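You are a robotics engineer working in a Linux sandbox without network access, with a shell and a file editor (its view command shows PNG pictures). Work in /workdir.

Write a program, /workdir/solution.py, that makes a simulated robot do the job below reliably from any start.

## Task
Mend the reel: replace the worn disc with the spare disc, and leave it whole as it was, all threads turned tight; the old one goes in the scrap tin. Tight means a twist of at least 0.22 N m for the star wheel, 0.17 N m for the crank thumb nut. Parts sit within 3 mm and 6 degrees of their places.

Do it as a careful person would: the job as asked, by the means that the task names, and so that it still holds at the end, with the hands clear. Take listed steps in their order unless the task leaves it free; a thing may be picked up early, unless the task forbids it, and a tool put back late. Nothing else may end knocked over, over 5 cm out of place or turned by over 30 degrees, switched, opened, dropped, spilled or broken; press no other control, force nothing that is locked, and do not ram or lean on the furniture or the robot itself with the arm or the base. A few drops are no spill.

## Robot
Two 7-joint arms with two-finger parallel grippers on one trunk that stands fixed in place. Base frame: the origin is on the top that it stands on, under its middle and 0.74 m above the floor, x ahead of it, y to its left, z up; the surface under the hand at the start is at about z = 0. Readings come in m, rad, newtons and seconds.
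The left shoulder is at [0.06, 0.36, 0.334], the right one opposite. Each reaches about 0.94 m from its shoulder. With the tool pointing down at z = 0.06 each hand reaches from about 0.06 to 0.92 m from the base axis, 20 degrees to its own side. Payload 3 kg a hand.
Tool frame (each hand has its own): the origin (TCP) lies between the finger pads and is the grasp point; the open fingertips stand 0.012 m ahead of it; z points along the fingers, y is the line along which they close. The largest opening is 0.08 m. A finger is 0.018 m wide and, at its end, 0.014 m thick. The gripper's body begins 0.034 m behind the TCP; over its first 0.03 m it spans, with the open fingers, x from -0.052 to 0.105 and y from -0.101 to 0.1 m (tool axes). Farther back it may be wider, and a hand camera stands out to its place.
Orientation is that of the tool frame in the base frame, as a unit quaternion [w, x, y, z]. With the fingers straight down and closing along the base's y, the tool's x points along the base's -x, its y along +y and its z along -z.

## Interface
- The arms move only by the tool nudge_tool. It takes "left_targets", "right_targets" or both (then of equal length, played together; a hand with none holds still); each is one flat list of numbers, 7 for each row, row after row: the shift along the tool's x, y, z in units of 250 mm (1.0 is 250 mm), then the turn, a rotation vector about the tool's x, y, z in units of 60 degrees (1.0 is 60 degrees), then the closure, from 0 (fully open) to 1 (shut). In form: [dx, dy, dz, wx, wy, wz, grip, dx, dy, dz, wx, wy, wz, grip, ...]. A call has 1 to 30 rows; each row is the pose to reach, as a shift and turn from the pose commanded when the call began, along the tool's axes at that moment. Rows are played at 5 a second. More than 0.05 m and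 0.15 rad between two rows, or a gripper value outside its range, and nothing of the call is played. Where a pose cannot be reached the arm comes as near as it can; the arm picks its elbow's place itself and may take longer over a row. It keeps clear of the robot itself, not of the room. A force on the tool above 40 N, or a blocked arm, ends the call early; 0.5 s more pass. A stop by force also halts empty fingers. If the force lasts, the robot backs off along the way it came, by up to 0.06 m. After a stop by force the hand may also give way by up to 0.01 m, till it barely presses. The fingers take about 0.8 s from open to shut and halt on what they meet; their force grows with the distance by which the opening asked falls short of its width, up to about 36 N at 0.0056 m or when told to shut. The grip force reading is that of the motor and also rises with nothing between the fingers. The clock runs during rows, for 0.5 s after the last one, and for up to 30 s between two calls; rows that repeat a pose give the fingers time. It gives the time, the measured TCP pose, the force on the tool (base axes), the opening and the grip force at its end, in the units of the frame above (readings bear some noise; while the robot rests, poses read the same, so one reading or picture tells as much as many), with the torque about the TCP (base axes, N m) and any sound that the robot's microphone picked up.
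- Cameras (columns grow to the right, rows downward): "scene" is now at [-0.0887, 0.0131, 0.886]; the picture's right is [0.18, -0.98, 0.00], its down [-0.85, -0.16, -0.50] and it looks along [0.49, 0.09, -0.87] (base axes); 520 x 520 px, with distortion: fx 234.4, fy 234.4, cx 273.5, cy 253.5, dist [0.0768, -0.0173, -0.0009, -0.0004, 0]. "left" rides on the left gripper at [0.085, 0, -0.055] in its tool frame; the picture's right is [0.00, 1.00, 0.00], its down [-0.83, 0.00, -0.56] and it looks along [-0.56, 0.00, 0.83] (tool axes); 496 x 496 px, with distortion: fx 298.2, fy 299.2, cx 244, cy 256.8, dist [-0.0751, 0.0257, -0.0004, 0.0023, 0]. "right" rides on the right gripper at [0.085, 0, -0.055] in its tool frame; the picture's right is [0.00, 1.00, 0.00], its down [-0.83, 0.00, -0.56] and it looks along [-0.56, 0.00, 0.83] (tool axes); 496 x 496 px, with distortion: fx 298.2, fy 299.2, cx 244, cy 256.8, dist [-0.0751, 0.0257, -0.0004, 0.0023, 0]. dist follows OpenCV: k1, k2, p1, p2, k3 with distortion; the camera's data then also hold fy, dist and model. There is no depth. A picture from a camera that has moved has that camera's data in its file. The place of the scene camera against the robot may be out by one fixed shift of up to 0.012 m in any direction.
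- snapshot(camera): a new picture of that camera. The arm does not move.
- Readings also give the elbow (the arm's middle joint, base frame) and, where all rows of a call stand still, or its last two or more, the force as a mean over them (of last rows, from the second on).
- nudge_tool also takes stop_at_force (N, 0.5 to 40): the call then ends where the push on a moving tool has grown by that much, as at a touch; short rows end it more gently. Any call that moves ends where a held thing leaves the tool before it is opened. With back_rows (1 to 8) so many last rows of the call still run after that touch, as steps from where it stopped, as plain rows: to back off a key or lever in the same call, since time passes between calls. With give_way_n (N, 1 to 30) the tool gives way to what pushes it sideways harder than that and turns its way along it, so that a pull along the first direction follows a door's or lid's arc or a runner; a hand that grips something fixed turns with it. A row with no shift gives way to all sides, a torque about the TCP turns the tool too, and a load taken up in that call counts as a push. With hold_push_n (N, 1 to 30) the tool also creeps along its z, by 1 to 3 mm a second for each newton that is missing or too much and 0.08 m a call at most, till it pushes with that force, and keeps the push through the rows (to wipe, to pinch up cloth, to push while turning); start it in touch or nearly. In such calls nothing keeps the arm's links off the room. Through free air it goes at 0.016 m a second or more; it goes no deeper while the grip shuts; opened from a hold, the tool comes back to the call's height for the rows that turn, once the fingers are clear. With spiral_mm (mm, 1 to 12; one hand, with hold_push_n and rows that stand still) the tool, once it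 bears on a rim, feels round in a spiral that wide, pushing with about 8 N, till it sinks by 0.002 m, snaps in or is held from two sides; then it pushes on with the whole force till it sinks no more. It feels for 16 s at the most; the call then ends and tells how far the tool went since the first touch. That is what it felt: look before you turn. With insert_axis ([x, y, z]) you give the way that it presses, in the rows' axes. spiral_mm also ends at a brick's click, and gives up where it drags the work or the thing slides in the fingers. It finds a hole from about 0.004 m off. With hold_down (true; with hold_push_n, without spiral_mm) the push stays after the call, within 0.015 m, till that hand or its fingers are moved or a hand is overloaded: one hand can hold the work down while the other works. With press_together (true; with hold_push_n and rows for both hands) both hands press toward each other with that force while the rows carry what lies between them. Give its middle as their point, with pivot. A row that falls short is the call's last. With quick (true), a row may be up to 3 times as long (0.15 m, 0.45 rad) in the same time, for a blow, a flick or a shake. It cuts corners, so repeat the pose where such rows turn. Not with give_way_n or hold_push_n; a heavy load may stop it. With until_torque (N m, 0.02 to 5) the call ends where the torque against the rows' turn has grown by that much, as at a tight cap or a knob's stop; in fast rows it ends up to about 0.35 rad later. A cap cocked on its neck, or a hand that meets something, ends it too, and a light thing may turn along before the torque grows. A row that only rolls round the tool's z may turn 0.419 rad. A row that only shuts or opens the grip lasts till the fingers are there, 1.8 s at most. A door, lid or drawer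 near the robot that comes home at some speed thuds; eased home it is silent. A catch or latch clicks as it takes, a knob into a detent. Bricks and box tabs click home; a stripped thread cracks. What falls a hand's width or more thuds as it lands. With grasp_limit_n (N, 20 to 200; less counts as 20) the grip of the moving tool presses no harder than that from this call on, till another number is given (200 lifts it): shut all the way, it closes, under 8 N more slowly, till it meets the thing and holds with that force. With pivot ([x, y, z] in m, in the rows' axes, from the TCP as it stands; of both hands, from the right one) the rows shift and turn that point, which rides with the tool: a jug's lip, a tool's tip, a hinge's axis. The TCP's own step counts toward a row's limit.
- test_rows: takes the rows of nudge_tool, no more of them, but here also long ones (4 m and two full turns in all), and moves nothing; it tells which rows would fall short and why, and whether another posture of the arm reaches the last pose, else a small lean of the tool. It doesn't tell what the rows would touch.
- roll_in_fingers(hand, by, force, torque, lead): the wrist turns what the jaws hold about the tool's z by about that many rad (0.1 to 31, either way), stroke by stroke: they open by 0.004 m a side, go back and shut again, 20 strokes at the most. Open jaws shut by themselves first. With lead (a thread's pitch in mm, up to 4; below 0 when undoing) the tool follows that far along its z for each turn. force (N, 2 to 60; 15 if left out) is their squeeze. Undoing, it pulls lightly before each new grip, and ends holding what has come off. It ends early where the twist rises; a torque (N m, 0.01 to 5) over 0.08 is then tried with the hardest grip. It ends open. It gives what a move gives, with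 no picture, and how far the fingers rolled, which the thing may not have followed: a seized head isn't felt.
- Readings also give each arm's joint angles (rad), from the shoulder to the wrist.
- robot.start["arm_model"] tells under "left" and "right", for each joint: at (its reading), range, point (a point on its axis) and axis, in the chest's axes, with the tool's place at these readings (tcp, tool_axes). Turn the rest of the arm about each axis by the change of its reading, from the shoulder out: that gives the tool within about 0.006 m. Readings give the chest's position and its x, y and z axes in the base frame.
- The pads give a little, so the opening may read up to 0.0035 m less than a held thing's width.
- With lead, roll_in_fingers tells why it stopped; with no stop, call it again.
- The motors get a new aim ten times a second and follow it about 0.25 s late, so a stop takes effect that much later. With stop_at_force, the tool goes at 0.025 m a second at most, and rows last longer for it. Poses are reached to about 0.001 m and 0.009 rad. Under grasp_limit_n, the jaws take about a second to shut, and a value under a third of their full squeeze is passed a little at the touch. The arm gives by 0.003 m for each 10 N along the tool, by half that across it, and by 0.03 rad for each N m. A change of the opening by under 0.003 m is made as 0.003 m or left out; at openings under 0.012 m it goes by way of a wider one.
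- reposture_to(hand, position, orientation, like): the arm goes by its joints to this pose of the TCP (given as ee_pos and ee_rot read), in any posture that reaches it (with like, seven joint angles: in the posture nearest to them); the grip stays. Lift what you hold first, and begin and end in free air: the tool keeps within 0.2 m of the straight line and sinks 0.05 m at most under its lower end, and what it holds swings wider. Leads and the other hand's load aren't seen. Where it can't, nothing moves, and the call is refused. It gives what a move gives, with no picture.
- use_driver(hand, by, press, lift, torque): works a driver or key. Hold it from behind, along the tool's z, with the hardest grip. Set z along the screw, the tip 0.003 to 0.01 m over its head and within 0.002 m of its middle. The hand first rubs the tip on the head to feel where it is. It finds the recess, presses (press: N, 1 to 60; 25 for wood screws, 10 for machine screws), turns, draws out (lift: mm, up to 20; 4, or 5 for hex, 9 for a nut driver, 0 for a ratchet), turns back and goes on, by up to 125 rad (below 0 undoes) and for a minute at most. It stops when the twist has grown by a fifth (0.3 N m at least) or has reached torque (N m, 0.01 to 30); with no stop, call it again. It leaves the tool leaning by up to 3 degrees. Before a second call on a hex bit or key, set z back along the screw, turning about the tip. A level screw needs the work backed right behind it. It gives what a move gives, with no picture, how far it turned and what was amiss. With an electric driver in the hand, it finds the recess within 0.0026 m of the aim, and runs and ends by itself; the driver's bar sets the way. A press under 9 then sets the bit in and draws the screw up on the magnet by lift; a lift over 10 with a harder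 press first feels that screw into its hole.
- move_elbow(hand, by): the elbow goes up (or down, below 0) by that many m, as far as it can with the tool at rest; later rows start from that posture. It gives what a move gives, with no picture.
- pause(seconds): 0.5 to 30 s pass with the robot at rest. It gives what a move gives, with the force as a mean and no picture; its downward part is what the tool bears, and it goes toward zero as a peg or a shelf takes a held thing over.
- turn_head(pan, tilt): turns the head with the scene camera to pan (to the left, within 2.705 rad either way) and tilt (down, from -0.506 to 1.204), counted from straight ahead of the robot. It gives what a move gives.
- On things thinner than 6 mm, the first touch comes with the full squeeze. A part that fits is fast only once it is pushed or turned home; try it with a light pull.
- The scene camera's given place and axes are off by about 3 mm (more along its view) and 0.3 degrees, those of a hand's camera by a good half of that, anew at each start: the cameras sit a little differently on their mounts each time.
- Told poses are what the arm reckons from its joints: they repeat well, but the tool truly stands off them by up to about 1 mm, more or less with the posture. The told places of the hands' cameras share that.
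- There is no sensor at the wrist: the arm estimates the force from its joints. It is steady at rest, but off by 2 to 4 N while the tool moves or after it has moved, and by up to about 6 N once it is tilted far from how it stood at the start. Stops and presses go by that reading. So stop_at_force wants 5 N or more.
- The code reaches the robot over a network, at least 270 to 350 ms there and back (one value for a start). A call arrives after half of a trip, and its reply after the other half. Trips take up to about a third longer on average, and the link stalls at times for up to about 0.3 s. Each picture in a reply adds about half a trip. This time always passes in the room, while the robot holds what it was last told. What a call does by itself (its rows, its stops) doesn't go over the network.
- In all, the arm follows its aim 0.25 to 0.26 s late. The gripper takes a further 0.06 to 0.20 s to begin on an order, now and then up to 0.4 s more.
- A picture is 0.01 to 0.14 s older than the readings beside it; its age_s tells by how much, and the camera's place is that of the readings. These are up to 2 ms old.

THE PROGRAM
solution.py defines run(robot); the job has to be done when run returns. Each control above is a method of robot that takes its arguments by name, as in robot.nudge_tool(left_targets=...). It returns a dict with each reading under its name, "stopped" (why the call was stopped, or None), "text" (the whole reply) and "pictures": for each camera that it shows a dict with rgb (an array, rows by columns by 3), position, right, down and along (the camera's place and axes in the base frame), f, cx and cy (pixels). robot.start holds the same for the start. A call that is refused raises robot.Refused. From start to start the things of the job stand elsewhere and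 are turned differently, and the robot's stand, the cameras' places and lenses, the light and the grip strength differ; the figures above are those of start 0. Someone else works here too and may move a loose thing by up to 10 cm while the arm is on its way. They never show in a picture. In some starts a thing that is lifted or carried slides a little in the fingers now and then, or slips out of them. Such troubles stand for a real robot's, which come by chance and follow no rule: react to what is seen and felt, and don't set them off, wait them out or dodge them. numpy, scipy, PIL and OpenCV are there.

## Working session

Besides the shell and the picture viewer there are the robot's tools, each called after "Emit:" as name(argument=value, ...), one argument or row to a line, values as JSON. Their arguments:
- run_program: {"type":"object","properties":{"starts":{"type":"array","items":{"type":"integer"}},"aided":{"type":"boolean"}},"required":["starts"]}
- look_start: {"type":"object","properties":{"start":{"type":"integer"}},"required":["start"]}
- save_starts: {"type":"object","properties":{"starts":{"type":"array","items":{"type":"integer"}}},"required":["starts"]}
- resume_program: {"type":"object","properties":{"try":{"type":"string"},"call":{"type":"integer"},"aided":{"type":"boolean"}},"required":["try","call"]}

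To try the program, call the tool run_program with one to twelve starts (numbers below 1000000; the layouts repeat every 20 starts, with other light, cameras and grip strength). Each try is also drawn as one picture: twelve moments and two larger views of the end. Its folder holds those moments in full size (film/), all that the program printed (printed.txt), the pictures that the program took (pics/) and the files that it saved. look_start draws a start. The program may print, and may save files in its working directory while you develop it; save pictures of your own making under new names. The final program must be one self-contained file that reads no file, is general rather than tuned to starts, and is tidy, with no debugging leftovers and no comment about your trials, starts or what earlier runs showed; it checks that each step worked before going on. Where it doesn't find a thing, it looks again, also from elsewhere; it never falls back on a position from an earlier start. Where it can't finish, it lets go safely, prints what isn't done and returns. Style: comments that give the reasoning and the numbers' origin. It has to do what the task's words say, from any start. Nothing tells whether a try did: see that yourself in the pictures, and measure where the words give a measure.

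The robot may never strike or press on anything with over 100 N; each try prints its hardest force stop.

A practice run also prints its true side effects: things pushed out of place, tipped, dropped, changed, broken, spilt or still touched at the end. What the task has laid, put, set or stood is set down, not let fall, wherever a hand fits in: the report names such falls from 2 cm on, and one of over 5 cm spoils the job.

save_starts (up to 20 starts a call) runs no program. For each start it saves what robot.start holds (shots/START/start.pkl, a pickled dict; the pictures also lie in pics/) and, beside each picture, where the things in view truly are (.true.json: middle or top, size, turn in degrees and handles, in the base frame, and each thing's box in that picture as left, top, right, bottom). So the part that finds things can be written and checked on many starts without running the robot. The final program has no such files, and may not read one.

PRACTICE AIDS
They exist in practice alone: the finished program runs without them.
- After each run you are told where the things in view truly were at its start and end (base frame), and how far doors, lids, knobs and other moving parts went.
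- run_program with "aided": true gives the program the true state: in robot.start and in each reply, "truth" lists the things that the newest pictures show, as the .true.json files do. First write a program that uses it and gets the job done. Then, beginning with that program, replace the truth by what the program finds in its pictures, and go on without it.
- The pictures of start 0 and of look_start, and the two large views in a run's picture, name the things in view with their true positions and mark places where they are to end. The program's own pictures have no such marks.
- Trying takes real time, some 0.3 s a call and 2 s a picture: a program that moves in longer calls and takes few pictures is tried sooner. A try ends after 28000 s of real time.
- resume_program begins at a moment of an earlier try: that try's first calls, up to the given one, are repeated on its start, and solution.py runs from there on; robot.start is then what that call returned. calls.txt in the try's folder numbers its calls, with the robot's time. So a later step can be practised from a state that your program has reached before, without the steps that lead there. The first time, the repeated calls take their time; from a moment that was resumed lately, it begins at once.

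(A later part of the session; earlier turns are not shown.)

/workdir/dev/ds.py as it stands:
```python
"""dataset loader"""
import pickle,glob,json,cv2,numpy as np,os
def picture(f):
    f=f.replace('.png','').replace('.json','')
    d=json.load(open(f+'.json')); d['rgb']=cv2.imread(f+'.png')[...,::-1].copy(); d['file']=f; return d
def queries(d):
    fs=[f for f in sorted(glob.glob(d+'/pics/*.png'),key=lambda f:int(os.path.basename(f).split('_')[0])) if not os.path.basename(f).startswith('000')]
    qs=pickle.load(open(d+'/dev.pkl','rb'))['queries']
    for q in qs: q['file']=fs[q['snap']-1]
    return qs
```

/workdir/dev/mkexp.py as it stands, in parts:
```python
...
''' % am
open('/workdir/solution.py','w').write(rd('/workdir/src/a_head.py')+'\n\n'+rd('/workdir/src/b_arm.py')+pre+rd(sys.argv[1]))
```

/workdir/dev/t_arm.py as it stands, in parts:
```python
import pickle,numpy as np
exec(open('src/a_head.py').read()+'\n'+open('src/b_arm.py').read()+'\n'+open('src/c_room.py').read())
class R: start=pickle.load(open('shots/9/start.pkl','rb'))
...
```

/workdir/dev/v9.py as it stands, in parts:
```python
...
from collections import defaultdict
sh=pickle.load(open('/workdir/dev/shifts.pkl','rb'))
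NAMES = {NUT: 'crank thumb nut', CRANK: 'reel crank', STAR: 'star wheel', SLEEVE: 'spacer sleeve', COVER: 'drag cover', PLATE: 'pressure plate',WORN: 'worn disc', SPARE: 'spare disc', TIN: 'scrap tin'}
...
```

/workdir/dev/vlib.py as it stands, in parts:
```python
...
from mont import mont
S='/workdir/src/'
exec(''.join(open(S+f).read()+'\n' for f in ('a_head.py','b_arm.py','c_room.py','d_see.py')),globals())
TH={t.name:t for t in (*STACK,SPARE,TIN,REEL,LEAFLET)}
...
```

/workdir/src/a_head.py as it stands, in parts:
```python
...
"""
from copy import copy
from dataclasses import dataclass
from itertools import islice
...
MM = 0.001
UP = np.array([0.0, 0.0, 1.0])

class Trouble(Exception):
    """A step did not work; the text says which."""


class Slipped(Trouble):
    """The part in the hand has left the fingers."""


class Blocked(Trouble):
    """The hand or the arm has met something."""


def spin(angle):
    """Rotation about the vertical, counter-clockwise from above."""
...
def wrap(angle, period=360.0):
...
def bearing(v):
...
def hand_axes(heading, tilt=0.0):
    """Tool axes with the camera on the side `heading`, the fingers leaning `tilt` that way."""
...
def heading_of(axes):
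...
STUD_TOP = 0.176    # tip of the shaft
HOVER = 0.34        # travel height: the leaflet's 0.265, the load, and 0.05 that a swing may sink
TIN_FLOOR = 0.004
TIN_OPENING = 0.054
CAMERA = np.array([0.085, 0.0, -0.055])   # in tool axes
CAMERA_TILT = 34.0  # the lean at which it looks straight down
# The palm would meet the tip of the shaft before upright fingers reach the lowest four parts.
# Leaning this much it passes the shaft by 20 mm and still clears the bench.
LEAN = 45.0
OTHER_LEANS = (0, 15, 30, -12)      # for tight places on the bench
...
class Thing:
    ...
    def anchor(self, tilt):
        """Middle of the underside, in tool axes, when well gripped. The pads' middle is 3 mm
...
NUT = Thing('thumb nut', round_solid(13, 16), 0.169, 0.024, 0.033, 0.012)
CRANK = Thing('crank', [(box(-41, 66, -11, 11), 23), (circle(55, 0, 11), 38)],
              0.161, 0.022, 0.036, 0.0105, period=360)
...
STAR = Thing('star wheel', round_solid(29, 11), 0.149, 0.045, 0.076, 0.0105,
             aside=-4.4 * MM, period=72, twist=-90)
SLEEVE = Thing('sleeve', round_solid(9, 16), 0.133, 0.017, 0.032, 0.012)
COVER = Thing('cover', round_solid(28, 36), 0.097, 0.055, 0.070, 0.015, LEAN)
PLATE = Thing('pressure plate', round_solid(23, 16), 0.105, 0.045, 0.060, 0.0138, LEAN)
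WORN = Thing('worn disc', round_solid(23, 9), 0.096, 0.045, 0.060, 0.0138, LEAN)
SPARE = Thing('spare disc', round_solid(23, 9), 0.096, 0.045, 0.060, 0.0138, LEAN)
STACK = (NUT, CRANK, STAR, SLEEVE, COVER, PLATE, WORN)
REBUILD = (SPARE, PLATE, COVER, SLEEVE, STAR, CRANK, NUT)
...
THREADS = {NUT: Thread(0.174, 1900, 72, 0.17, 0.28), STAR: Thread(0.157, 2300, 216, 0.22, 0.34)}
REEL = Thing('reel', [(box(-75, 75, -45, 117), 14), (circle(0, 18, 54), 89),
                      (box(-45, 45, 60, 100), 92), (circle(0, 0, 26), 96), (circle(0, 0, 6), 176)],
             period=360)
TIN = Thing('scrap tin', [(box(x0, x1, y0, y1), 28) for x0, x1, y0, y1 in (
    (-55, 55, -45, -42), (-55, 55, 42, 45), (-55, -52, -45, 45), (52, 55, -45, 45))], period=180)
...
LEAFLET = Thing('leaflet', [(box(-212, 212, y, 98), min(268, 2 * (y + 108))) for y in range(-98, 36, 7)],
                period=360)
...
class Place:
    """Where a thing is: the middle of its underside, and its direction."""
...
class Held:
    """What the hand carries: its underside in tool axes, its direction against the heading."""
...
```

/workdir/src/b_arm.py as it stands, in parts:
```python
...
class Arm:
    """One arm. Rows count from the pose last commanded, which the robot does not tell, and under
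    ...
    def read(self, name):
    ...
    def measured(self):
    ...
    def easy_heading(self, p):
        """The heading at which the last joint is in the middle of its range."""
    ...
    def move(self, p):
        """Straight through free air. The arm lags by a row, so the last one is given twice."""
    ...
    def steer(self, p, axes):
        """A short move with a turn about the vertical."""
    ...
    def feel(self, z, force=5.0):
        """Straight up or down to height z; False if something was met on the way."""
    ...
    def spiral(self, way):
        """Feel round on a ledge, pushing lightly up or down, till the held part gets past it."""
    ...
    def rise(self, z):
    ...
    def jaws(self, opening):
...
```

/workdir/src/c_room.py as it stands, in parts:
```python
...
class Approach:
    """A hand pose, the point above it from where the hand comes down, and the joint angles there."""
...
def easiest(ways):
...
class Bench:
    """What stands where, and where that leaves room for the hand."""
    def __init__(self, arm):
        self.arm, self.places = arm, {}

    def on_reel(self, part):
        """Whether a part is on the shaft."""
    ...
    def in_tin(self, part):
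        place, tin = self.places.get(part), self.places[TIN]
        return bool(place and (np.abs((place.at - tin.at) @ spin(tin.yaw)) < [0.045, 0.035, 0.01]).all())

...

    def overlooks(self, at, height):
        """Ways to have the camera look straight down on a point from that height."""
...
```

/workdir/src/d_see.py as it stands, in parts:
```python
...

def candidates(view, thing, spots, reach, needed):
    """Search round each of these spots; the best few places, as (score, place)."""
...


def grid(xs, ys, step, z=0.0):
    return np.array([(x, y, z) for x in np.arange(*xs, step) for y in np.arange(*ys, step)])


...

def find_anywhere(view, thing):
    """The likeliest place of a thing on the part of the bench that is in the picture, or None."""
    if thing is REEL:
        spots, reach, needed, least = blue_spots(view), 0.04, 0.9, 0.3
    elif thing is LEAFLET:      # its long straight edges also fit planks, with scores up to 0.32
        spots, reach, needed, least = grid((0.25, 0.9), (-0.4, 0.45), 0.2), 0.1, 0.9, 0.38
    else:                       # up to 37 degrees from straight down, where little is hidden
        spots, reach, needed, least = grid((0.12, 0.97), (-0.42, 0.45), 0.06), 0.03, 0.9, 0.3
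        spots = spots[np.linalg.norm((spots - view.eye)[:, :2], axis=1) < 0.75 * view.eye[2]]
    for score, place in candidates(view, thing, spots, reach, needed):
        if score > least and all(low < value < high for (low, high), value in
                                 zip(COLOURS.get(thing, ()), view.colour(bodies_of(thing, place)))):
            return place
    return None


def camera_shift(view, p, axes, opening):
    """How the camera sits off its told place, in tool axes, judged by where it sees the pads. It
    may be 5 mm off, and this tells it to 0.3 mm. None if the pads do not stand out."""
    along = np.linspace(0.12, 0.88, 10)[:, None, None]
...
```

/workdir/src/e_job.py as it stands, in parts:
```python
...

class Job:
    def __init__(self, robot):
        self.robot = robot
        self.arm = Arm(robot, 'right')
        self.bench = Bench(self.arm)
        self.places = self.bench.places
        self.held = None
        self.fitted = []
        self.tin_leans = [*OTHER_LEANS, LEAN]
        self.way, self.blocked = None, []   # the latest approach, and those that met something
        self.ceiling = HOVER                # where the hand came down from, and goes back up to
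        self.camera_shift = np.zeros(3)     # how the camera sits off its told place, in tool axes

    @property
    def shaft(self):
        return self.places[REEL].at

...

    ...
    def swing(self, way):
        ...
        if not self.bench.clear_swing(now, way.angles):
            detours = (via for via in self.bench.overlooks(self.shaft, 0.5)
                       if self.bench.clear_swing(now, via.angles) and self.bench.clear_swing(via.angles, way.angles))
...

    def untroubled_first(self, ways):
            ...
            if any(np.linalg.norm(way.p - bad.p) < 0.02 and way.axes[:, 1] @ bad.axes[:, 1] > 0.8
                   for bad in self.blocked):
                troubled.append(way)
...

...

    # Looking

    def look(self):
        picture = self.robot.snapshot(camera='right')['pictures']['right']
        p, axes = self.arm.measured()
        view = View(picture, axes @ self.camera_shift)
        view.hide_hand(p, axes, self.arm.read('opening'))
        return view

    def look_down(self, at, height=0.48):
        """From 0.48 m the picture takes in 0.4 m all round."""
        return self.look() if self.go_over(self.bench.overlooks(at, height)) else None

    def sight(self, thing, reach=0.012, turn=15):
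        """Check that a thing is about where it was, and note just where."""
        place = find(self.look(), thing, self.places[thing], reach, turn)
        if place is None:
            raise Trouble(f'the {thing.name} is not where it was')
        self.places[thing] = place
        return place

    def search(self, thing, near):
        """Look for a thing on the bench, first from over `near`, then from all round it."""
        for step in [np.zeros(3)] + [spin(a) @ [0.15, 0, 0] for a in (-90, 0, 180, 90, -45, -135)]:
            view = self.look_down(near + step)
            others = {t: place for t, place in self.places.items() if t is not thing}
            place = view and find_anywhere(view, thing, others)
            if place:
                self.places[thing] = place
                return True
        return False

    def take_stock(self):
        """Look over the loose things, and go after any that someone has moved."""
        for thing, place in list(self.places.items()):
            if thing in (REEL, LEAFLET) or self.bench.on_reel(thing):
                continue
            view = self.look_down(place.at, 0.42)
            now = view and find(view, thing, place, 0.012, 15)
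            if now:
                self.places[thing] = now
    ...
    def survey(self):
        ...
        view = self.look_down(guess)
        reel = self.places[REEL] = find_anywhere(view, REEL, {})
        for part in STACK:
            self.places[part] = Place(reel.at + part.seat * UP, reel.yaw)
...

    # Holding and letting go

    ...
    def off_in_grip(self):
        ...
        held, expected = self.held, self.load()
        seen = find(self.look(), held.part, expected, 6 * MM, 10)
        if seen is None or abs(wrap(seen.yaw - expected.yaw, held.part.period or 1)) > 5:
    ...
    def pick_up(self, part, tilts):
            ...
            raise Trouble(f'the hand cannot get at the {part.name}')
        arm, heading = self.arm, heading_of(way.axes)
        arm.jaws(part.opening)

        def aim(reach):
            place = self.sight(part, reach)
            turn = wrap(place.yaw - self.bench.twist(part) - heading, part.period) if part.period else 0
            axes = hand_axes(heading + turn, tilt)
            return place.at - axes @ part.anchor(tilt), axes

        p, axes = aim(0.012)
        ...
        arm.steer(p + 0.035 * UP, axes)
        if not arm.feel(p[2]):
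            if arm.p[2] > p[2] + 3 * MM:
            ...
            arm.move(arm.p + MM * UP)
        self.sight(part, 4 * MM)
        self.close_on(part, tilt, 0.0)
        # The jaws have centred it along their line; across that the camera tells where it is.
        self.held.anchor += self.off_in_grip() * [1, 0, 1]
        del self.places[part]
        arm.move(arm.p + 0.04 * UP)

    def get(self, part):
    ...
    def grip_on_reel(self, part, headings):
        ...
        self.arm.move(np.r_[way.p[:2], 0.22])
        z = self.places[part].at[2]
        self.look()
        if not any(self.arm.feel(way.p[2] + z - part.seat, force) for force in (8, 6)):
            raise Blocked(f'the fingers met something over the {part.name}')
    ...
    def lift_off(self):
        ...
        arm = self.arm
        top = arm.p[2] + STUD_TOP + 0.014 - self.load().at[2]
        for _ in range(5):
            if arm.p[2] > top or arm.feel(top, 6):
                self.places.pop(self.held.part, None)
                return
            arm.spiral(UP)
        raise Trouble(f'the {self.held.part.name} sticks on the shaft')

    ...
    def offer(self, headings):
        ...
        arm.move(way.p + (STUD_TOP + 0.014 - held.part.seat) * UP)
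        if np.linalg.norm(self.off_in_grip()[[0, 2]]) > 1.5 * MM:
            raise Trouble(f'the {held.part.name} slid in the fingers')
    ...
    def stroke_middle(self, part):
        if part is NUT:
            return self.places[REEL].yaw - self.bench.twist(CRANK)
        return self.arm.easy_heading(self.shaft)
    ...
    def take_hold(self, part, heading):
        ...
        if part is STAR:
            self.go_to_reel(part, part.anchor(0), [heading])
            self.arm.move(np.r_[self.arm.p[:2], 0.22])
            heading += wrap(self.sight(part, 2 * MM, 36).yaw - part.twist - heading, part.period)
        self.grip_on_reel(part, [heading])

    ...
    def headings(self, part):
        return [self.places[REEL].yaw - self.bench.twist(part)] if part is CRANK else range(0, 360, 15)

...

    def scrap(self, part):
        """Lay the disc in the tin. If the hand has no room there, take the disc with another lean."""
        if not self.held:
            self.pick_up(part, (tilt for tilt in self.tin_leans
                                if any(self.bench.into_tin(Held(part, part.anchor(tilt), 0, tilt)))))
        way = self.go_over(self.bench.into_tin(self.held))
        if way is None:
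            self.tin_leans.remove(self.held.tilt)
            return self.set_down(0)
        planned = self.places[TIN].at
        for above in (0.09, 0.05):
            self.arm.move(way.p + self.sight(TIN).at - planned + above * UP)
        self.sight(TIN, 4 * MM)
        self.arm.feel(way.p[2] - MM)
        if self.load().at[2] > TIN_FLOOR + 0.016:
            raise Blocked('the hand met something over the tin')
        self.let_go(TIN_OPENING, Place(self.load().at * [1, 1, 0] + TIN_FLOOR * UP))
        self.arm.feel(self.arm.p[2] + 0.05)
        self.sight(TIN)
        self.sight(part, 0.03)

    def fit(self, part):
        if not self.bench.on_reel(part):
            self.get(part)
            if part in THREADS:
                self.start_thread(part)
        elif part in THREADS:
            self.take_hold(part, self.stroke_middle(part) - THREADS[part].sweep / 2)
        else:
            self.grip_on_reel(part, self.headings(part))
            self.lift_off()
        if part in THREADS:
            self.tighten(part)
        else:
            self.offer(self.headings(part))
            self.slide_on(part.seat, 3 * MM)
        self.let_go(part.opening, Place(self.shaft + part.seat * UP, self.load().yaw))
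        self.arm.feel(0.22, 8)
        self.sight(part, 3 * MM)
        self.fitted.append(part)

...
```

```bash
cd /workdir && cp -r src /tmp/src_before && python - <<'EOF'
def sub(s,a,b,n=1):
    assert s.count(a)>=1,(a,s.count(a))
    return s.replace(a,b)
def between(s,a,b,new):
    i=s.index(a); j=s.index(b,i) if b else len(s)
    return s[:i]+new+s[j:]

# ---- head
s=open('src/a_head.py').read()
s=sub(s,'from copy import copy\n','from collections import Counter\nfrom copy import copy\n')
s=sub(s,'''class Slipped(Trouble):
    """The part in the hand has left the fingers."""


class Blocked(Trouble):
    """The hand or the arm has met something."""
''','''class Lost(Trouble):
    """The part in the hand has left the fingers, or is stuck where they must leave it."""
''')
s=sub(s,"CAMERA_TILT = 34.0  # the lean at which it looks straight down\n","CAMERA_TILT = 34.0  # the lean at which it looks straight down\nANY_HEADING = range(0, 360, 30)\n")
open('src/a_head.py','w').write(s)
s=open('src/b_arm.py').read().replace('Slipped','Lost').replace('Blocked','Trouble'); open('src/b_arm.py','w').write(s)

# ---- room
s=open('src/c_room.py').read()
s=sub(s,"        self.arm, self.places = arm, {}\n","        self.arm, self.places = arm, {}\n        self.crank_yaw = 0.0    # as it was found, and is to be left\n")
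s=sub(s,'''        reel = self.places[REEL]
        if part is CRANK and abs(wrap(reel.yaw - self.arm.easy_heading(reel.at))) > 115:''','''        if part is CRANK and abs(wrap(self.crank_yaw - self.arm.easy_heading(self.places[REEL].at))) > 115:''')
s=between(s,'    def overlooks(',None,'''    def overlooks(self, at, height, headings=ANY_HEADING):
        """Ways to have the camera look straight down on a point from that height. If there are
        none, it draws back toward a high point in the middle of the arm's reach."""
        heights = self.heights(0.03)
        for eye in np.linspace(np.r_[at[:2], height], (0.45, -0.15, max(height, 0.5)), 7):
            ways = easiest(self.approach(heights, eye, heading, CAMERA_TILT, CAMERA, 0.08) for heading in headings)
            if ways:
                return ways
        return []
''')
open('src/c_room.py','w').write(s)

# ---- see
s=open('src/d_see.py').read()
s=between(s,'def candidates(','def grid(','''def candidates(view, thing, spots, reach):
    """Search for the whole outline round each of these spots; the best few, as (score, place)."""
    field = view.field(thing, 2.0)
    rough = [best_match(view, field, thing, Place(spot), reach, 180, 2 * view.pixel_size(spot), 0.9)
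             for spot in spots]
    fine = [match(view, thing, place, 3 * view.pixel_size(place.at), 6, 0.9)
            for _, place in sorted(rough, key=itemgetter(0), reverse=True)[:5]]
    return sorted(fine, key=itemgetter(0), reverse=True)


''')
s=between(s,'def find_anywhere(','def camera_shift(','''def find_anywhere(view, thing):
    """The likeliest place of a thing on the part of the bench that is in the picture, or None."""
    if thing is REEL:
        spots, reach = blue_spots(view), 0.04
    elif thing is LEAFLET:
        spots, reach = grid((0.25, 0.9), (-0.4, 0.45), 0.2), 0.1
    else:   # up to 37 degrees from straight down, where little is hidden
        spots, reach = grid((0.12, 0.97), (-0.42, 0.45), 0.06), 0.03
        spots = spots[np.linalg.norm((spots - view.eye)[:, :2], axis=1) < 0.75 * view.eye[2]]
    # Somewhere in a whole picture a plain outline scores up to 0.37 by chance, an intricate one 0.2.
    least = 0.28 if thing in (REEL, CRANK, STAR) else 0.38
    for score, place in candidates(view, thing, spots, reach):
        if score > least and all(low < value < high for (low, high), value in
                                 zip(COLOURS.get(thing, ()), view.colour(bodies_of(thing, place)))):
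            return place
    return None


''')
open('src/d_see.py','w').write(s.rstrip()+'\n')

# ---- job
s=open('src/e_job.py').read().replace('Blocked(','Trouble(')
s=between(s,'class Job:','    @property','''class Job:
    def __init__(self, robot):
        self.robot = robot
        self.arm = Arm(robot, 'right')
        self.bench = Bench(self.arm)
        self.places = self.bench.places
        self.missing = {}                   # things to search for, each with where to begin
        self.settled = []                   # parts that are where they are to end
        self.held = None
        self.tin_leans = [*OTHER_LEANS, LEAN]
        self.way, self.troubled = None, []  # the latest approach, and those that came to nothing
        self.ceiling = HOVER                # where the hand came down from, and goes back up to
        self.camera_shifts = []

''')
s=sub(s,'self.bench.overlooks(self.shaft, 0.5)','self.bench.overlooks(way.above, 0.5)')
s=sub(s,'for bad in self.blocked)','for bad in self.troubled)')
s=between(s,'    # Looking','    # Holding and letting go','''    # Looking

    def look(self):
        """A picture from the hand. While the jaws are wide open it also tells how the camera sits."""
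        picture = self.robot.snapshot(camera='right')['pictures']['right']
        hand = (*self.arm.measured(), self.arm.read('opening'))
        if hand[2] > 0.078:
            shift = camera_shift(View(picture), *hand)
            if shift is not None:
                self.camera_shifts.append(shift)
        view = View(picture, hand[1] @ np.median(self.camera_shifts or [np.zeros(3)], axis=0))
        return view.without(body for piece in FINGER for body in on_both_fingers(piece, *hand))

    def look_down(self, at, height=0.48, headings=ANY_HEADING):
        """From 0.48 m the picture takes in 0.4 m all round; from 0.44 a load is at travel height."""
        way = self.go_over(self.bench.overlooks(at, max(height, 0.44) if self.held else height, headings))
        if way is None:
            raise Trouble('the hand cannot get over the bench')
        if way.p[2] < self.arm.p[2] - MM:
            self.arm.move(way.p)
        return self.look()

    def look_at_shaft(self, headings):
        """With upright fingers over the shaft, the camera sees the stack at a slant."""
        way = self.go_to_reel(NUT, NUT.anchor(0), headings)
        self.arm.move(np.r_[way.p[:2], 0.23])
        return self.look()

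    def all_but(self, thing, view):
        """Blank out whatever may hide a thing that is on the bench, or be taken for it. The tin
        stays, as the thing may lie in it."""
        others = {**self.places, self.held.part: self.load()} if self.held else self.places
        return view.without(body for other, place in others.items() if other not in (thing, TIN)
                            for body in bodies_of(other, place))

    def sight(self, thing, reach=0.012):
        """Check that a thing on the bench is about where it was, and note just where."""
        place = find(self.all_but(thing, self.look()), thing, self.places[thing], reach, 15)
        if place is None:
            raise Trouble(f'the {thing.name} is not where it was')
        self.places[thing] = place
        return place

    def sight_on_shaft(self, part, turn=15):
        """Check that a part is on the shaft, from another side too if need be; its direction."""
        guess, aside = self.places[part], heading_of(self.arm.axes) + np.array([60, -60])
        place = (find(self.look(), part, guess, 2 * MM, turn)
                 or find(self.look_at_shaft(aside), part, guess, 2 * MM, turn))
        if place is None:
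            raise Trouble(f'the {part.name} is not to be seen on the shaft')
        return place.yaw

    def search(self, thing, spots):
        """Look for a loose thing from over each spot in turn; a closer look has to bear it out."""
        for spot in spots:
            place = find_anywhere(self.all_but(thing, self.look_down(spot)), thing)
            place = place and find(self.all_but(thing, self.look_down(place.at, 0.3)), thing, place, 8 * MM, 10)
            if place:
                self.places[thing] = place
                if thing is not TIN and self.bench.in_tin(thing):
                    place.at[2] = TIN_FLOOR
                return True
        return False

    def search_shaft(self, part):
        """A part that slips over the shaft slides down to its seat, its thread or a ledge."""
        view = self.look_at_shaft(ANY_HEADING)
        heights = [THREADS[part].start] if part in THREADS else np.arange(part.seat, STUD_TOP, 2 * MM)
        score, place = max((match(view, part, Place(self.shaft + z * UP), MM, 180) for z in heights),
                           key=itemgetter(0))
        if score > FOUND:
            z = place.at[2] if place.at[2] > heights[0] + 5 * MM else heights[0]
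            self.places[part] = Place(self.shaft + z * UP, place.yaw)
        return score > FOUND

    def take_stock(self):
        """Look over the loose things, and go after any that has slipped or that someone has moved."""
        loose = [thing for thing in self.places if thing not in (REEL, LEAFLET) and not self.bench.on_reel(thing)]
        while loose:
            middle = self.places[loose[0]].at
            view = self.look_down(middle, 0.44)
            for thing in [t for t in loose if np.linalg.norm(self.places[t].at - middle) < 0.25]:
                place = find(self.all_but(thing, view), thing, self.places[thing], 0.012, 15, 0.3)
                if place:
                    self.places[thing] = place
                    loose.remove(thing)
                elif self.places[thing].at is middle:
                    self.missing[thing] = self.places.pop(thing).at
                    loose.remove(thing)
        for thing, near in list(self.missing.items()):
            over_shaft = np.linalg.norm((near - self.shaft)[:2]) < 0.03
            if not (self.search(thing, [near]) or over_shaft and self.search_shaft(thing)
                    or self.search(thing, lookouts(near))):
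                raise Trouble(f'the {thing.name} is nowhere to be seen')
            del self.missing[thing]

    def scenes(self):
        """Pictures of the scene camera; the arm may hide things in one, so it moves between them."""
        yield View(self.robot.start['pictures']['scene'])
        for spot in ((0.3, -0.35), (0.7, -0.35)):
            self.look_down(np.array(spot))
            yield View(self.robot.snapshot(camera='scene')['pictures']['scene'])

    def find_leaflet(self):
        """It is the one tall thing that the arm must keep off. The scene camera places it to 20 mm,
        and from 0.62 m up all of it is in the hand's picture."""
        rough = next(filter(None, (find_anywhere(scene, LEAFLET) for scene in self.scenes())), None)
        if rough:
            self.places[LEAFLET] = find(self.look_down(rough.at, 0.62), LEAFLET, rough, 0.03, 5, 0.38) or rough

    def find_reel(self):
        spots = list(blue_spots(next(self.scenes())))
        views = (self.look_down(spot) for spot in spots + lookouts(spots[0]))
        reel = next(filter(None, (find_anywhere(view, REEL) for view in views)), None)
        if reel is None:
            raise Trouble('the reel is nowhere to be seen')
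        self.places.update({REEL: reel}, **{})
        self.places.update({part: Place(reel.at + part.seat * UP, reel.yaw) for part in STACK})

    def find_shaft(self):
        """Two close looks at the nut and the crank, with opposite headings: what is left of the
        camera's error then cancels."""
        seen = []
        for heading in self.arm.easy_heading(self.shaft) + np.array([90, -90, 60, -120, 120, -60]):
            view = self.look_down(self.shaft, 0.33, [heading])
            nut = find(view, NUT, self.places[NUT], 8 * MM, 0)
            crank = nut and find(view, CRANK, Place(nut.at + (CRANK.seat - NUT.seat) * UP), MM, 180)
            if crank:
                seen.append((nut.at * [1, 1, 0], spin(crank.yaw)[:, 0]))
            if len(seen) == 2:
                break
        else:
            raise Trouble('the nut and the crank are not to be seen on the reel')
        self.places[REEL].at, direction = np.mean(seen, axis=0)
        self.bench.crank_yaw = bearing(direction)
        self.places.update({part: Place(self.shaft + part.seat * UP, self.bench.crank_yaw) for part in STACK})

    def survey(self):
        Arm(self.robot, 'left').move(np.array([0.30, 0.50, 0.45]))  # before its shoulder, over everything
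        self.look()
        self.find_leaflet()
        self.find_reel()
        self.find_shaft()
        self.missing = dict.fromkeys((TIN, SPARE), self.shaft - [0, 0.1, 0])
        self.take_stock()

''')
s=sub(s,"        self.places.update({REEL: reel}, **{})\n","        self.places[REEL] = reel\n")
s=sub(s,'''class Job:
''','''def lookouts(near):
    """Spots from over which the camera sees all that the arm can reach, the nearest first."""
    return sorted(grid((0.28, 0.8), (-0.24, 0.3), 0.24), key=lambda spot: np.linalg.norm(spot - near))


class Job:
''')
s=sub(s,"seen = find(self.look(), held.part, expected, 6 * MM, 10)","seen = find(self.look(), held.part, expected, 6 * MM, 10, 0.2)    # the pads hide some of it")
s=between(s,"        arm, heading = self.arm, heading_of(way.axes)\n","        if not arm.feel(p[2]):",'''        arm, heading = self.arm, heading_of(way.axes)
        arm.jaws(part.opening)
        arm.move(way.p + 0.05 * UP)     # still over any loose thing, wherever it may have been moved
        place = self.sight(part)
        turn = wrap(place.yaw - self.bench.twist(part) - heading, part.period) if part.period else 0
        axes = hand_axes(heading + turn, tilt)
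        p = place.at - axes @ part.anchor(tilt)
        arm.steer(p + 0.035 * UP, axes)
''')
s=between(s,"        self.sight(part, 4 * MM)\n        self.close_on","        del self.places[part]",'''        self.sight(part, 4 * MM)
        self.close_on(part, tilt, place.at[2])
        # The jaws have centred it along their line; across that the camera tells where it is. The
        # aim and this look each err by 0.5 mm, so up to there their mean is best.
        off = self.off_in_grip() * [1, 0, 1]
        self.held.anchor += off - np.clip(off / 2, -0.5 * MM, 0.5 * MM)
''')
s=sub(s,"        z = self.places[part].at[2]\n        self.look()\n","        z = self.places[part].at[2]\n")
s=sub(s,'''        top = arm.p[2] + STUD_TOP + 0.014 - self.load().at[2]
        for _ in range(5):
            if arm.p[2] > top or arm.feel(top, 6):
                self.places.pop(self.held.part, None)
                return
            arm.spiral(UP)
        raise Trouble(''','''        top = arm.p[2] + STUD_TOP + 0.014 - self.load().at[2]
        self.places.pop(self.held.part, None)
        for _ in range(5):
            if arm.p[2] > top or arm.feel(top, 6):
                return
            arm.spiral(UP)
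        raise Lost(''')
s=sub(s,"[[0, 2]]) > 1.5 * MM:","[[0, 2]]) > 2.5 * MM:")
s=sub(s,"return self.places[REEL].yaw - self.bench.twist(CRANK)","return self.bench.crank_yaw - self.bench.twist(CRANK)")
s=sub(s,"return [self.places[REEL].yaw - self.bench.twist(part)]","return [self.bench.crank_yaw - self.bench.twist(part)]")
s=between(s,"            self.go_to_reel(part, part.anchor(0), [heading])\n","        self.grip_on_reel(part, [heading])",'''            self.go_to_reel(part, part.anchor(0), [heading])
            self.arm.move(np.r_[self.arm.p[:2], 0.22])
            heading += wrap(self.sight_on_shaft(part, 36) - part.twist - heading, part.period)
''')
s=between(s,"    def scrap(self, part):",None,'''    def scrap(self, part):
        """Lay the disc in the tin. If the hand has no room there, take the disc with another lean."""
        if not self.bench.in_tin(part):
            if not self.held:
                self.pick_up(part, (tilt for tilt in self.tin_leans
                                    if any(self.bench.into_tin(Held(part, part.anchor(tilt), 0, tilt)))))
            way = self.go_over(self.bench.into_tin(self.held))
            if way is None:
                self.tin_leans.remove(self.held.tilt)
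                self.set_down(0)
                return
            self.lay_in_tin(way)
        if self.bench.in_tin(part):
            del self.places[part]
            self.settled.append(part)

    def lay_in_tin(self, way):
        """The way leaves the rim only 4 mm, so it is planned anew if the tin is 3 mm off."""
        part, planned = self.held.part, self.places[TIN].at
        self.arm.move(way.p + 0.06 * UP)
        off = self.sight(TIN).at - planned
        if np.linalg.norm(off) > 3 * MM:
            return
        self.arm.move(way.p + off + 0.045 * UP)
        self.sight(TIN, 4 * MM)
        self.arm.feel(way.p[2] - MM)
        if self.load().at[2] > TIN_FLOOR + 0.016:
            raise Trouble('the hand met something over the tin')
        self.let_go(TIN_OPENING, Place(self.load().at * [1, 1, 0] + TIN_FLOOR * UP))
        self.arm.feel(self.arm.p[2] + 0.05)
        self.sight(TIN)
        self.sight(part, 0.03)

    def fit(self, part):
        if not self.bench.on_reel(part):
            self.get(part)
            if part in THREADS:
                self.start_thread(part)
        elif part in THREADS:
            self.take_hold(part, self.stroke_middle(part) - THREADS[part].sweep / 2)
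        else:
            self.grip_on_reel(part, self.headings(part))
            self.lift_off()
        if part in THREADS:
            self.tighten(part)
        else:
            self.offer(self.headings(part))
            self.slide_on(part.seat, 3 * MM)
        self.let_go(part.opening, Place(self.shaft + part.seat * UP, self.load().yaw))
        self.arm.feel(0.22, 8)
        self.sight_on_shaft(part)
        # The task allows the crank 6 degrees, and the camera errs by under 1. The nut can drag it.
        if part in (CRANK, NUT) and abs(wrap(self.sight_on_shaft(CRANK) - self.bench.crank_yaw)) > 5:
            self.settled = [other for other in self.settled if other is not CRANK]
            raise Trouble('the crank has turned out of its place')
        self.settled.append(part)

    def check_tin(self):
        """Someone may have moved the tin since the disc went in."""
        self.take_stock()
        middle = self.places[TIN].at + TIN_FLOOR * UP
        if not find(self.look_down(middle, 0.3), WORN, Place(middle), 0.03, 0):
            self.settled.remove(WORN)
            self.missing[WORN] = middle
            raise Trouble('the worn disc is not in the tin')

    def next_step(self):
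        """What is to do next follows from where the parts are; None when all of them are settled."""
        due = next((part for part in REBUILD if part not in self.settled), None)
        for part in STACK:
            if self.bench.on_reel(part) and part is not due and part not in self.settled:
                return self.remove, part
        if WORN not in self.settled:
            return self.scrap, WORN
        return due and (self.fit, due)

    # When a step has gone wrong

    def get_clear(self, trouble):
        """Back the hand off. A part stays where it stands by itself; any other comes along."""
        arm, held = self.arm, self.held
        if held and (isinstance(trouble, Lost) or arm.read('opening') < held.part.width / 2):
            self.let_go(held.part.opening)
            self.missing[held.part] = self.places.pop(held.part).at
        elif held and held.part in self.places:
            self.let_go(held.part.opening, self.places[held.part])
        elif held and np.linalg.norm((self.load().at - self.shaft)[:2]) < 0.01:
            self.lift_off()
        arm.feel(max(arm.p[2], min(arm.p[2] + 0.06, self.ceiling)), 12)

    def recover(self, trouble):
        """Get back to an empty hand, with the place of every thing known. The next try comes from
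        another side, unless a slip was all."""
        if not isinstance(trouble, Lost):
            self.troubled.append(self.way)
        self.get_clear(trouble)
        self.take_stock()
        if self.held:
            self.set_down(self.held.part.tilt)

    def mend(self):
        """The job has 15 to 17 steps; any one of them may go wrong six times."""
        trouble, todo, setbacks = None, None, Counter()
        for _ in range(80):
            try:
                if trouble:
                    self.recover(trouble)
                trouble, todo = None, self.next_step()
                if todo is None:
                    self.check_tin()
                    return
                step, part = todo
                step(part)
            except (Trouble, self.robot.Refused) as setback:
                trouble = setback
                setbacks[todo] += 1
                if setbacks[todo] > 6:
                    raise
                print(f'Setback: {trouble}')
        raise Trouble('the steps lead nowhere')

    def give_up(self, trouble):
        """Set down what the hand holds, or failing that let go of it where it is."""
        try:
            self.get_clear(trouble)
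            if self.held:
                self.set_down(0)
        except (Trouble, self.robot.Refused):
            if self.held:
                self.lower(0.0)
                self.let_go(self.held.part.opening)

    def carry_out(self):
        try:
            self.survey()
            self.mend()
            print('The reel is mended, and the worn disc is in the tin.')
        except (Trouble, self.robot.Refused) as trouble:
            left = [part.name for part in (WORN, *REBUILD) if part not in self.settled]
            print(f'Stopped, as {trouble}. Not in place: {", ".join(left) or "nothing"}.')
            self.give_up(trouble)
        self.arm.rise(self.ceiling)


def run(robot):
    Job(robot).carry_out()
''')
open('src/e_job.py','w').write(s)
s=open('src/c_room.py').read()
s=sub(s,'''        place, tin = self.places.get(part), self.places[TIN]
        return bool(place and (''','''        place, tin = self.places.get(part), self.places.get(TIN)
        return bool(place and tin and (''')
open('src/c_room.py','w').write(s)
EOF
cat > dev/harness.py <<'EOF'


# ---- dev harness
import pickle, traceback, time
NAMES = {NUT: 'crank thumb nut', CRANK: 'reel crank', STAR: 'star wheel', SLEEVE: 'spacer sleeve', COVER: 'drag cover', PLATE: 'pressure plate',
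         WORN: 'worn disc', SPARE: 'spare disc', TIN: 'troll scrap', LEAFLET: 'leaflet', REEL: 'drag cover'}
class Dev: truth = {}; known = {}; queries = []; snaps = 0; job = None; log = None; low = {}; hand = None
def true_place(thing, T):
    t = T.get(NAMES[thing]) or (T.get('scrap tin') if thing is TIN else None)
    if not t: return None
    c = np.array(t.get('centre', t.get('top')), float); yaw = t['yaw']
    c -= spin(yaw) @ [{CRANK: 0.0125, STAR: 0.00235}.get(thing, 0), 0, 0]
    c[2] = (t.get('foot_top_z') or [0])[0] if thing not in (REEL, TIN, LEAFLET) else 0
    return Place(c, yaw)
def err(thing, place):
    tp = true_place(thing, Dev.truth) or thing in (REEL, LEAFLET) and true_place(thing, Dev.known)
    if not tp or not place: return f'true {tp and tp.at}'
    return f'err {((place.at - tp.at) * 1e3).round(1)} {wrap(place.yaw - tp.yaw, thing.period or 1e-9):.1f} tilt {(Dev.truth.get(NAMES[thing]) or {}).get("tilt")}'
def note(view, thing, guess, reach, turn, kind, score, place):
    tp = true_place(thing, Dev.truth); j = Dev.job
    Dev.queries.append(dict(snap=Dev.snaps, kind=kind, thing=thing.name, guess=guess and (guess.at.copy(), guess.yaw), reach=reach, turn=turn, score=score, found=place and (place.at.copy(), place.yaw),
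        true=tp and (tp.at, tp.yaw), truth=Dev.truth, hand=(*j.arm.measured(), j.arm.read('opening')), held=j.held and (j.held.part.name, j.held.anchor.copy(), j.held.twist, j.held.tilt),
        shift=np.median(j.camera_shifts or [np.zeros(3)], axis=0), places={t.name: (p.at.copy(), p.yaw) for t, p in j.places.items() if p}))
def find(view, thing, guess, reach, turn, least=FOUND):
    score, place = match(view, thing, guess, reach, turn); note(view, thing, guess, reach, turn, 'near', score, place)
    line = f'    find {thing.name} snap {Dev.snaps} score {score:.2f} moved {((place.at - guess.at) * 1e3).round(1)[:2]} {wrap(place.yaw - guess.yaw):.1f} {err(thing, place)}'
    Dev.log.write(line + '\n')
    if score <= least or thing is LEAFLET: print(line)
    else: Dev.low[thing.name] = min(Dev.low.get(thing.name, 1), round(score, 2))
    return place if score > least else None
_anywhere, _candidates = find_anywhere, candidates
def candidates(view, thing, spots, reach):
    Dev.found = _candidates(view, thing, spots, reach); return Dev.found
def find_anywhere(view, thing):
    place = _anywhere(view, thing); note(view, thing, None, None, None, 'any', Dev.found[0][0] if Dev.found else 0, place)
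    line = f'    anywhere {thing.name} snap {Dev.snaps} {[round(s, 2) for s, _ in Dev.found[:3]]} {np.round(view.colour(bodies_of(thing, Dev.found[0][1])), 2) if Dev.found else ""} {err(thing, place)}'
    Dev.log.write(line + '\n'); print(line); return place
class Spy:
    def __init__(s, robot): s.r = robot; s.start = robot.start; s.Refused = robot.Refused; s.n = 0; s.log = Dev.log = open('trace.txt', 'w'); s.ymin = 0; s.t = 0; s.spirals = 0
    def __getattr__(s, name):
        f = getattr(s.r, name)
        def call(**kw):
            try: rep = f(**kw)
            except s.r.Refused as e:
                s.log.write(f'REFUSED {name} {e}\n'); print('  REFUSED', name, str(e)[:200]); raise
            s.n += 1; s.spirals += 'spiral_mm' in kw
            if name == 'snapshot':
                Dev.snaps += 1; Dev.truth = {t['name']: t for t in rep.get('truth', [])}; Dev.known.update(Dev.truth)
            who = '/'.join(fr.name for fr in traceback.extract_stack()[-6:-1] if fr.name not in ('play', 'call', 'run', 'mend', 'carry_out', '<genexpr>'))
            if 'right_ee_pos' in rep:
                g = lambda v, k=1, n=1: ' '.join('%.*f' % (n, x * k) for x in v)
                w, x, y, z = rep['right_ee_rot']; R = Rotation.from_quat([x, y, z, w]).as_matrix(); s.ymin = min(s.ymin, rep['right_elbow'][1])
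                s.log.write(f"{s.n} t{rep['t']:.0f} {who} p {g(rep['right_ee_pos'], 1000)} h {heading_of(R):.1f} F {g(rep['right_force'])} Tz {rep['right_torque'][2]} w {rep['right_opening'] * 1000:.1f} ff {rep['right_finger_force']}"
                            + (f" q {g(rep['right_joint angles'], 1, 2)}" if name == 'reposture_to' or 'rise' in who else '') + f" {(rep.get('stopped') or '')[-110:]} {rep.get('sound') or ''}\n")
                if rep.get('sound'): print('  SOUND', s.n, rep['sound'])
                s.t = rep['t']
            else: s.log.write(f"{s.n} {who} {name} {rep['text'][:160] if name == 'test_rows' else Dev.snaps}\n")
            s.log.flush()
            return rep
        return call
class DevJob(Job):
    states = {}; i = -1
    def survey(job):
        if not RESUME:
            super().survey(); print('shifts', (np.array(job.camera_shifts) * 1e3).round(1).tolist(), 'shaft', (job.shaft * 1e3).round(2), 'crank', round(job.bench.crank_yaw, 1), {t.name: err(t, job.places[t]) for t in (SPARE,)}); return
        things = {t.name: t for t in NAMES}; job.i = RESUME['step'] - 1
        job.places.update({things[n]: Place(np.array(a), y) for n, (a, y) in RESUME['places'].items()})
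        job.arm.p, job.arm.axes, job.arm.grip, job.ceiling, job.camera_shifts = np.array(RESUME['p']), np.array(RESUME['axes']), RESUME['grip'], RESUME['ceiling'], RESUME['shifts']
        job.settled = [things[n] for n in RESUME['settled']]; job.bench.crank_yaw = RESUME['crank']
    def next_step(job):
        todo = super().next_step(); job.i += 1; r = job.robot
        if not job.held: job.states[job.i] = dict(places={t.name: (p.at.tolist(), float(p.yaw)) for t, p in job.places.items()}, p=job.arm.p.tolist(), axes=job.arm.axes.tolist(), grip=float(job.arm.grip), ceiling=float(job.ceiling),
            shifts=np.array(job.camera_shifts).tolist(), crank=job.bench.crank_yaw, settled=[p.name for p in job.settled], step=job.i, call=r.n + (RESUME['call'] if RESUME else 0), arm_model=r.start['arm_model'])
        line = f'{job.i} {todo and todo[0].__name__} {todo and todo[1].name} c{r.n} t{r.t:.0f} sp{r.spirals}'
        Dev.log.write(f'STEP {line} shaft {(job.shaft[:2] * 1000).round(2)}\n'); job.steps.append(line)
        return todo
    def recover(job, trouble):
        print('  at', job.steps[-1], 'call', job.robot.n); Dev.log.write(f'TROUBLE {trouble}\n')
        super().recover(trouble)
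        print('  recovered', job.robot.n, {n: (t.get('centre'), t.get('tilt')) for n, t in Dev.known.items() if t.get('tilt')})
def run(robot):
    np.set_printoptions(suppress=True); robot = Spy(robot); Dev.known.update({t['name']: t for t in robot.start.get('truth', [])}); Dev.truth = dict(Dev.known)
    if RESUME: robot.start = dict(robot.start, arm_model=RESUME['arm_model'])
    job = Dev.job = DevJob(robot); job.steps = []; t0 = time.process_time()
    try: job.carry_out()
    except Exception: print(traceback.format_exc()[-1200:])
    print('END', job.steps[-1:], 'calls', robot.n, 't', robot.t, 'cpu', round(time.process_time() - t0), 'elbow y', robot.ymin, 'shaft', REEL in job.places and (job.shaft[:2] * 1e3).round(2), 'low', Dev.low)
    pickle.dump(dict(queries=Dev.queries, states=job.states), open('dev.pkl', 'wb'))
EOF
cat > dev/build.py <<'EOF'
"""build.py MODE [run step]: MODE dev | final"""
import sys,pickle,glob
S='/workdir/src/'; D='/workdir/dev/'; mode=sys.argv[1]; rd=lambda f: open(f).read()
out='\n\n\n'.join(rd(S+f).strip('\n') for f in ('a_head.py','b_arm.py','c_room.py','d_see.py','e_job.py'))+'\n'
res='None'
if len(sys.argv)>2:
    d=glob.glob(f'/workdir/data/{sys.argv[2]}')[0]; st=pickle.load(open(d+'/dev.pkl','rb'))['states'][int(sys.argv[3])]; res=repr(st); print(d,'call',st['call'])
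if mode=='dev': out+=f'\nRESUME = {res}\n'+rd(D+'harness.py')
open('/workdir/solution.py','w').write(out)
EOF
python dev/build.py final && python -m pyflakes solution.py; python --version; python dev/build.py dev && python -c "import ast;ast.parse(open('solution.py').read())"; awk 'length>120' src/* | cut -c1-60; df -h /workdir | tail -1; du -sh data runs
```

```text
Python 3.13.15
/dev/vda        252G  2.0G   80G   3% /
118M	data
168M	runs
python3.13: No module named pyflakes
```

```bash
cd /workdir && python - <<'EOF'
def sub(s,a,b,n=1):
    assert s.count(a)>=1,(a,s.count(a))
    return s.replace(a,b)
def between(s,a,b,new):
    i=s.index(a); j=s.index(b,i) if b else len(s)
    return s[:i]+new+s[j:]
s=open('src/c_room.py').read()
s=sub(s,"def overlooks(self, at, height, headings=ANY_HEADING):","def overlooks(self, at, height):")
s=sub(s,"CAMERA, 0.08) for heading in headings)","CAMERA, 0.08) for heading in ANY_HEADING)")
open('src/c_room.py','w').write(s)
s=open('src/e_job.py').read()
s=between(s,"    def look_down(","    def look_at_shaft",'''    def look_from(self, ways):
        way = self.go_over(ways)
        if way is None:
            raise Trouble('the hand cannot get over the bench')
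        if way.p[2] < self.arm.p[2] - MM:
            self.arm.move(way.p)
        return self.look()

    def look_down(self, at, height=0.48):
        """From 0.48 m the picture takes in 0.4 m all round; from 0.44 a load is at travel height."""
        return self.look_from(self.bench.overlooks(at, max(height, 0.44) if self.held else height))

''')
s=sub(s,'''        seen = []
        for heading in self.arm.easy_heading(self.shaft) + np.array([90, -90, 60, -120, 120, -60]):
            view = self.look_down(self.shaft, 0.33, [heading])
''','''        seen, ways = [], self.bench.overlooks(self.shaft, 0.33)
        for heading in self.arm.easy_heading(self.shaft) + np.array([90, -90, 60, -120, 120, -60]):
            view = self.look_from(sorted(ways, key=lambda way: abs(wrap(heading_of(way.axes) - heading))))
''')
s=between(s,"        while loose:\n","        for thing, near in list(self.missing",'''        while loose:
            first, middle = loose[0], self.places[loose[0]].at
            view = self.look_down(middle, 0.44)
            for thing in [other for other in loose if np.linalg.norm(self.places[other].at - middle) < 0.25]:
                place = find(self.all_but(thing, view), thing, self.places[thing], 0.012, 15, 0.3)
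                if place:
                    self.places[thing] = place
                    loose.remove(thing)
            if first in loose:
                self.missing[first] = self.places.pop(first).at
                loose.remove(first)
''')
open('src/e_job.py','w').write(s)
s=open('dev/harness.py').read()
s=sub(s,"job.bench.crank_yaw = RESUME['crank']","job.bench.crank_yaw = RESUME['crank']; job.way = Approach(np.zeros(3), np.eye(3), None, None, 0)")
open('dev/harness.py','w').write(s)
EOF
cat > dev/lint.py <<'EOF'
import ast,sys,builtins,symtable,re
src=open('/workdir/solution.py').read(); top=symtable.symtable(src,'s','exec'); G={s.get_name() for s in top.get_symbols() if s.is_assigned() or s.is_imported() or s.is_namespace()}
def walk(t):
    for s in t.get_symbols():
        if s.is_global() and s.is_referenced() and s.get_name() not in G and not hasattr(builtins,s.get_name()): print('undefined',s.get_name(),'in',t.get_name())
    for c in t.get_children(): walk(c)
walk(top)
tree=ast.parse(src); names=[n.name for n in ast.walk(tree) if isinstance(n,(ast.FunctionDef,ast.ClassDef))]+list(G)
for n in sorted(set(names)):
    if len(re.findall(r'\b'+n+r'\b',src))<2 and not n.startswith('__'): print('unused',n)
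defs={n.name for n in ast.walk(tree) if isinstance(n,ast.FunctionDef)}|{n.attr for n in ast.walk(tree) if isinstance(n,ast.Attribute) and isinstance(n.ctx,ast.Store)}|{t.target.id for c in ast.walk(tree) if isinstance(c,ast.ClassDef) for t in c.body if isinstance(t,ast.AnnAssign)}|{'CELL','CORNER','SIZE','ROBOT'}
for n in ast.walk(tree):
    if isinstance(n,ast.Attribute) and (isinstance(n.value,ast.Name) and n.value.id in('self','arm','view','held') or isinstance(n.value,ast.Attribute) and n.value.attr in('arm','bench','held')) and n.attr not in defs: print('attr?',n.attr,n.lineno)
for i,l in enumerate(src.split('\n'),1):
    if len(l)>120 and 'Dev' not in src: print('long',i)
EOF
python dev/build.py final; python dev/lint.py; head -20 dev/plan_test.py; cat > dev/t_over.py <<'EOF'
from vlib import *
class R: pass
for i in range(20):
    r=R(); r.start=pickle.load(open(f'/workdir/shots/{i}/start.pkl','rb'))
    T={t['name']:t for f in glob.glob(f'/workdir/shots/{i}/pics/*.true.json') for t in json.load(open(f))['things']}
    arm=Arm(r,'right'); b=Bench(arm); c=T['drag cover']; reel=Place(np.array(c['centre'])*[1,1,0],c['yaw'])
    L=Place(np.array(T['leaflet']['centre'])*[1,1,0],T['leaflet']['yaw']) if 'leaflet' in T else find_anywhere(View(r.start['pictures']['scene']),LEAFLET)
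    eye=lambda w,at: ((w.p+w.axes@CAMERA-at)*1e3).round().astype(int)
    w0=b.overlooks(L.at,0.62)
    b.places.update({REEL:reel,LEAFLET:L,**{p:Place(reel.at+p.seat*UP,reel.yaw) for p in STACK}})
    w=b.overlooks(reel.at,0.33); easy=arm.easy_heading(reel.at)
    s=np.array(T['spare disc']['centre'])*[1,1,0]; t=T.get('troll scrap') or T['scrap tin']; t=np.array(t.get('top',t.get('centre')))*[1,1,0]
    print(i,'leaf',eye(w0[0],L.at),'shaft',eye(w[0],reel.at),sorted(int(wrap(heading_of(x.axes)-easy)) for x in w),'spare',eye(b.overlooks(s,0.3)[0],s),'tin',eye(b.overlooks(t,0.3)[0],t))
EOF
cd dev && python t_over.py
```

```text
unused on_level
import sys,json,pickle,time
src=''.join(open('/workdir/src/'+f).read() for f in ('a_head.py','b_arm.py','c_room.py'))
exec(src)
class R: pass
LEAF={11:([0.62,0.1,0],-90)}
def layout(s):
    T={}
    for c in ['scene','left','right']:
        for t in json.load(open(f'/workdir/shots/{s}/pics/000_{c}.true.json'))['things']: T[t['name']]=t
    r=R(); r.start=pickle.load(open(f'/workdir/shots/{s}/start.pkl','rb'))
    arm=Arm(r,'right'); b=Bench(arm)
    P=lambda n: Place(np.r_[T[n].get('centre',T[n].get('top'))[:2],0.0],T[n]['yaw'])
    b.places[REEL]=P('crank thumb nut'); b.places[TIN]=P('troll scrap'); b.places[SPARE]=P('spare disc')
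    b.places[LEAFLET]=P('leaflet') if 'leaflet' in T else Place(np.array(LEAF[s][0]),LEAF[s][1])
    for p in STACK: b.places[p]=Place(b.places[REEL].at+p.seat*UP,b.places[REEL].yaw)
    return b
def desc(w,arm):
    if w is None: return 'NONE'
    low=arm.posture(w.p,w.axes); m=min(np.min(low-arm.limits[:,0]),np.min(arm.limits[:,1]-low),np.min(w.angles-arm.limits[:,0]),np.min(arm.limits[:,1]-w.angles))
    return 'p %s h %.0f hover %.2f margin %.2f'%(w.p.round(3),heading_of(w.axes),w.above[2],m)
0 leaf [  0   0 620] shaft [  0   0 330] [-162, -132, -102, -72, -42, -12, 77, 107, 137] spare [  0   0 300] tin [  0   0 300]
1 leaf [  0   0 620] shaft [  0   0 330] [-171, -141, -111, -81, -51, -21, 8, 38, 68, 98, 128] spare [  0   0 300] tin [  0   0 300]
2 leaf [  0   0 620] shaft [  0   0 330] [-171, -141, -111, -81, -51, -21, 8, 38, 68, 98, 128] spare [  0   0 300] tin [  0   0 300]
3 leaf [  0   0 620] shaft [  0   0 330] [-162, -132, -102, -72, -42, -12, 77, 107, 137] spare [  0   0 300] tin [  0   0 300]
4 leaf [-32 -76 620] shaft [  0   0 330] [-171, -141, -111, -81, -51, -21, 8, 38, 68, 98, 128] spare [  0   0 300] tin [  0   0 300]
5 leaf [  0   0 620] shaft [  0   0 330] [-162, -132, -102, -72, -42, -12, 77, 107, 137] spare [  0   0 300] tin [  0   0 300]
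6 leaf [  0   0 620] shaft [  0   0 330] [-171, -141, -111, -81, -51, -21, 8, 38, 68, 98, 128] spare [  0   0 300] tin [  0   0 300]
7 leaf [  0   0 620] shaft [  0   0 330] [-162, -132, -102, -72, -42, -12, 77, 107, 137] spare [ 30 -29 333] tin [  0   0 300]
8 leaf [  0   0 620] shaft [  0   0 330] [-169, -139, -109, -79, -49, 100, 130] spare [  0   0 300] tin [  0   0 300]
9 leaf [  0   0 620] shaft [  0   0 330] [-169, -139, -109, -79, -49, 100, 130] spare [  0   0 300] tin [  0   0 300]
10 leaf [  0   0 620] shaft [  0   0 330] [-162, -132, -102, -72, -42, -12, 77, 107, 137] spare [  0   0 300] tin [  0   0 300]
11 leaf [  0   0 620] shaft [  0   0 330] [-162, -132, -102, -72, -42, -12, 77, 107, 137] spare [  0   0 300] tin [  0   0 300]
12 leaf [-29 -79 620] shaft [  0   0 330] [-167, -137, -107, -77, 102, 132] spare [  0   0 300] tin [  0   0 300]
13 leaf [  0   0 620] shaft [  0   0 330] [-162, -132, -102, -72, -42, -12, 77, 107, 137] spare [  0   0 300] tin [  0   0 300]
14 leaf [  0   0 620] shaft [  0   0 330] [-171, -141, -111, -81, -51, -21, 8, 38, 68, 98, 128] spare [  0   0 300] tin [  0   0 300]
15 leaf [  0   0 620] shaft [  0   0 330] [-171, -141, -111, -81, -51, -21, 8, 38, 68, 98, 128] spare [-36 -30 333] tin [  0   0 300]
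16 leaf [  0   0 620] shaft [  0   0 330] [-169, -139, -109, -79, -49, 100, 130] spare [  0   0 300] tin [  0   0 300]
17 leaf [  0   0 620] shaft [  0   0 330] [-171, -141, -111, -81, -51, -21, 8, 38, 68, 98, 128] spare [  0   0 300] tin [  0   0 300]
18 leaf [  0   0 620] shaft [  0   0 330] [-164, -134, -104, -74, -44, -14, 105] spare [  0   0 300] tin [  0   0 300]
19 leaf [  0   0 620] shaft [  0   0 330] [-162, -132, -102, -72, -42, -12, 77, 107, 137] spare [  0   0 300] tin [  0   0 300]
```

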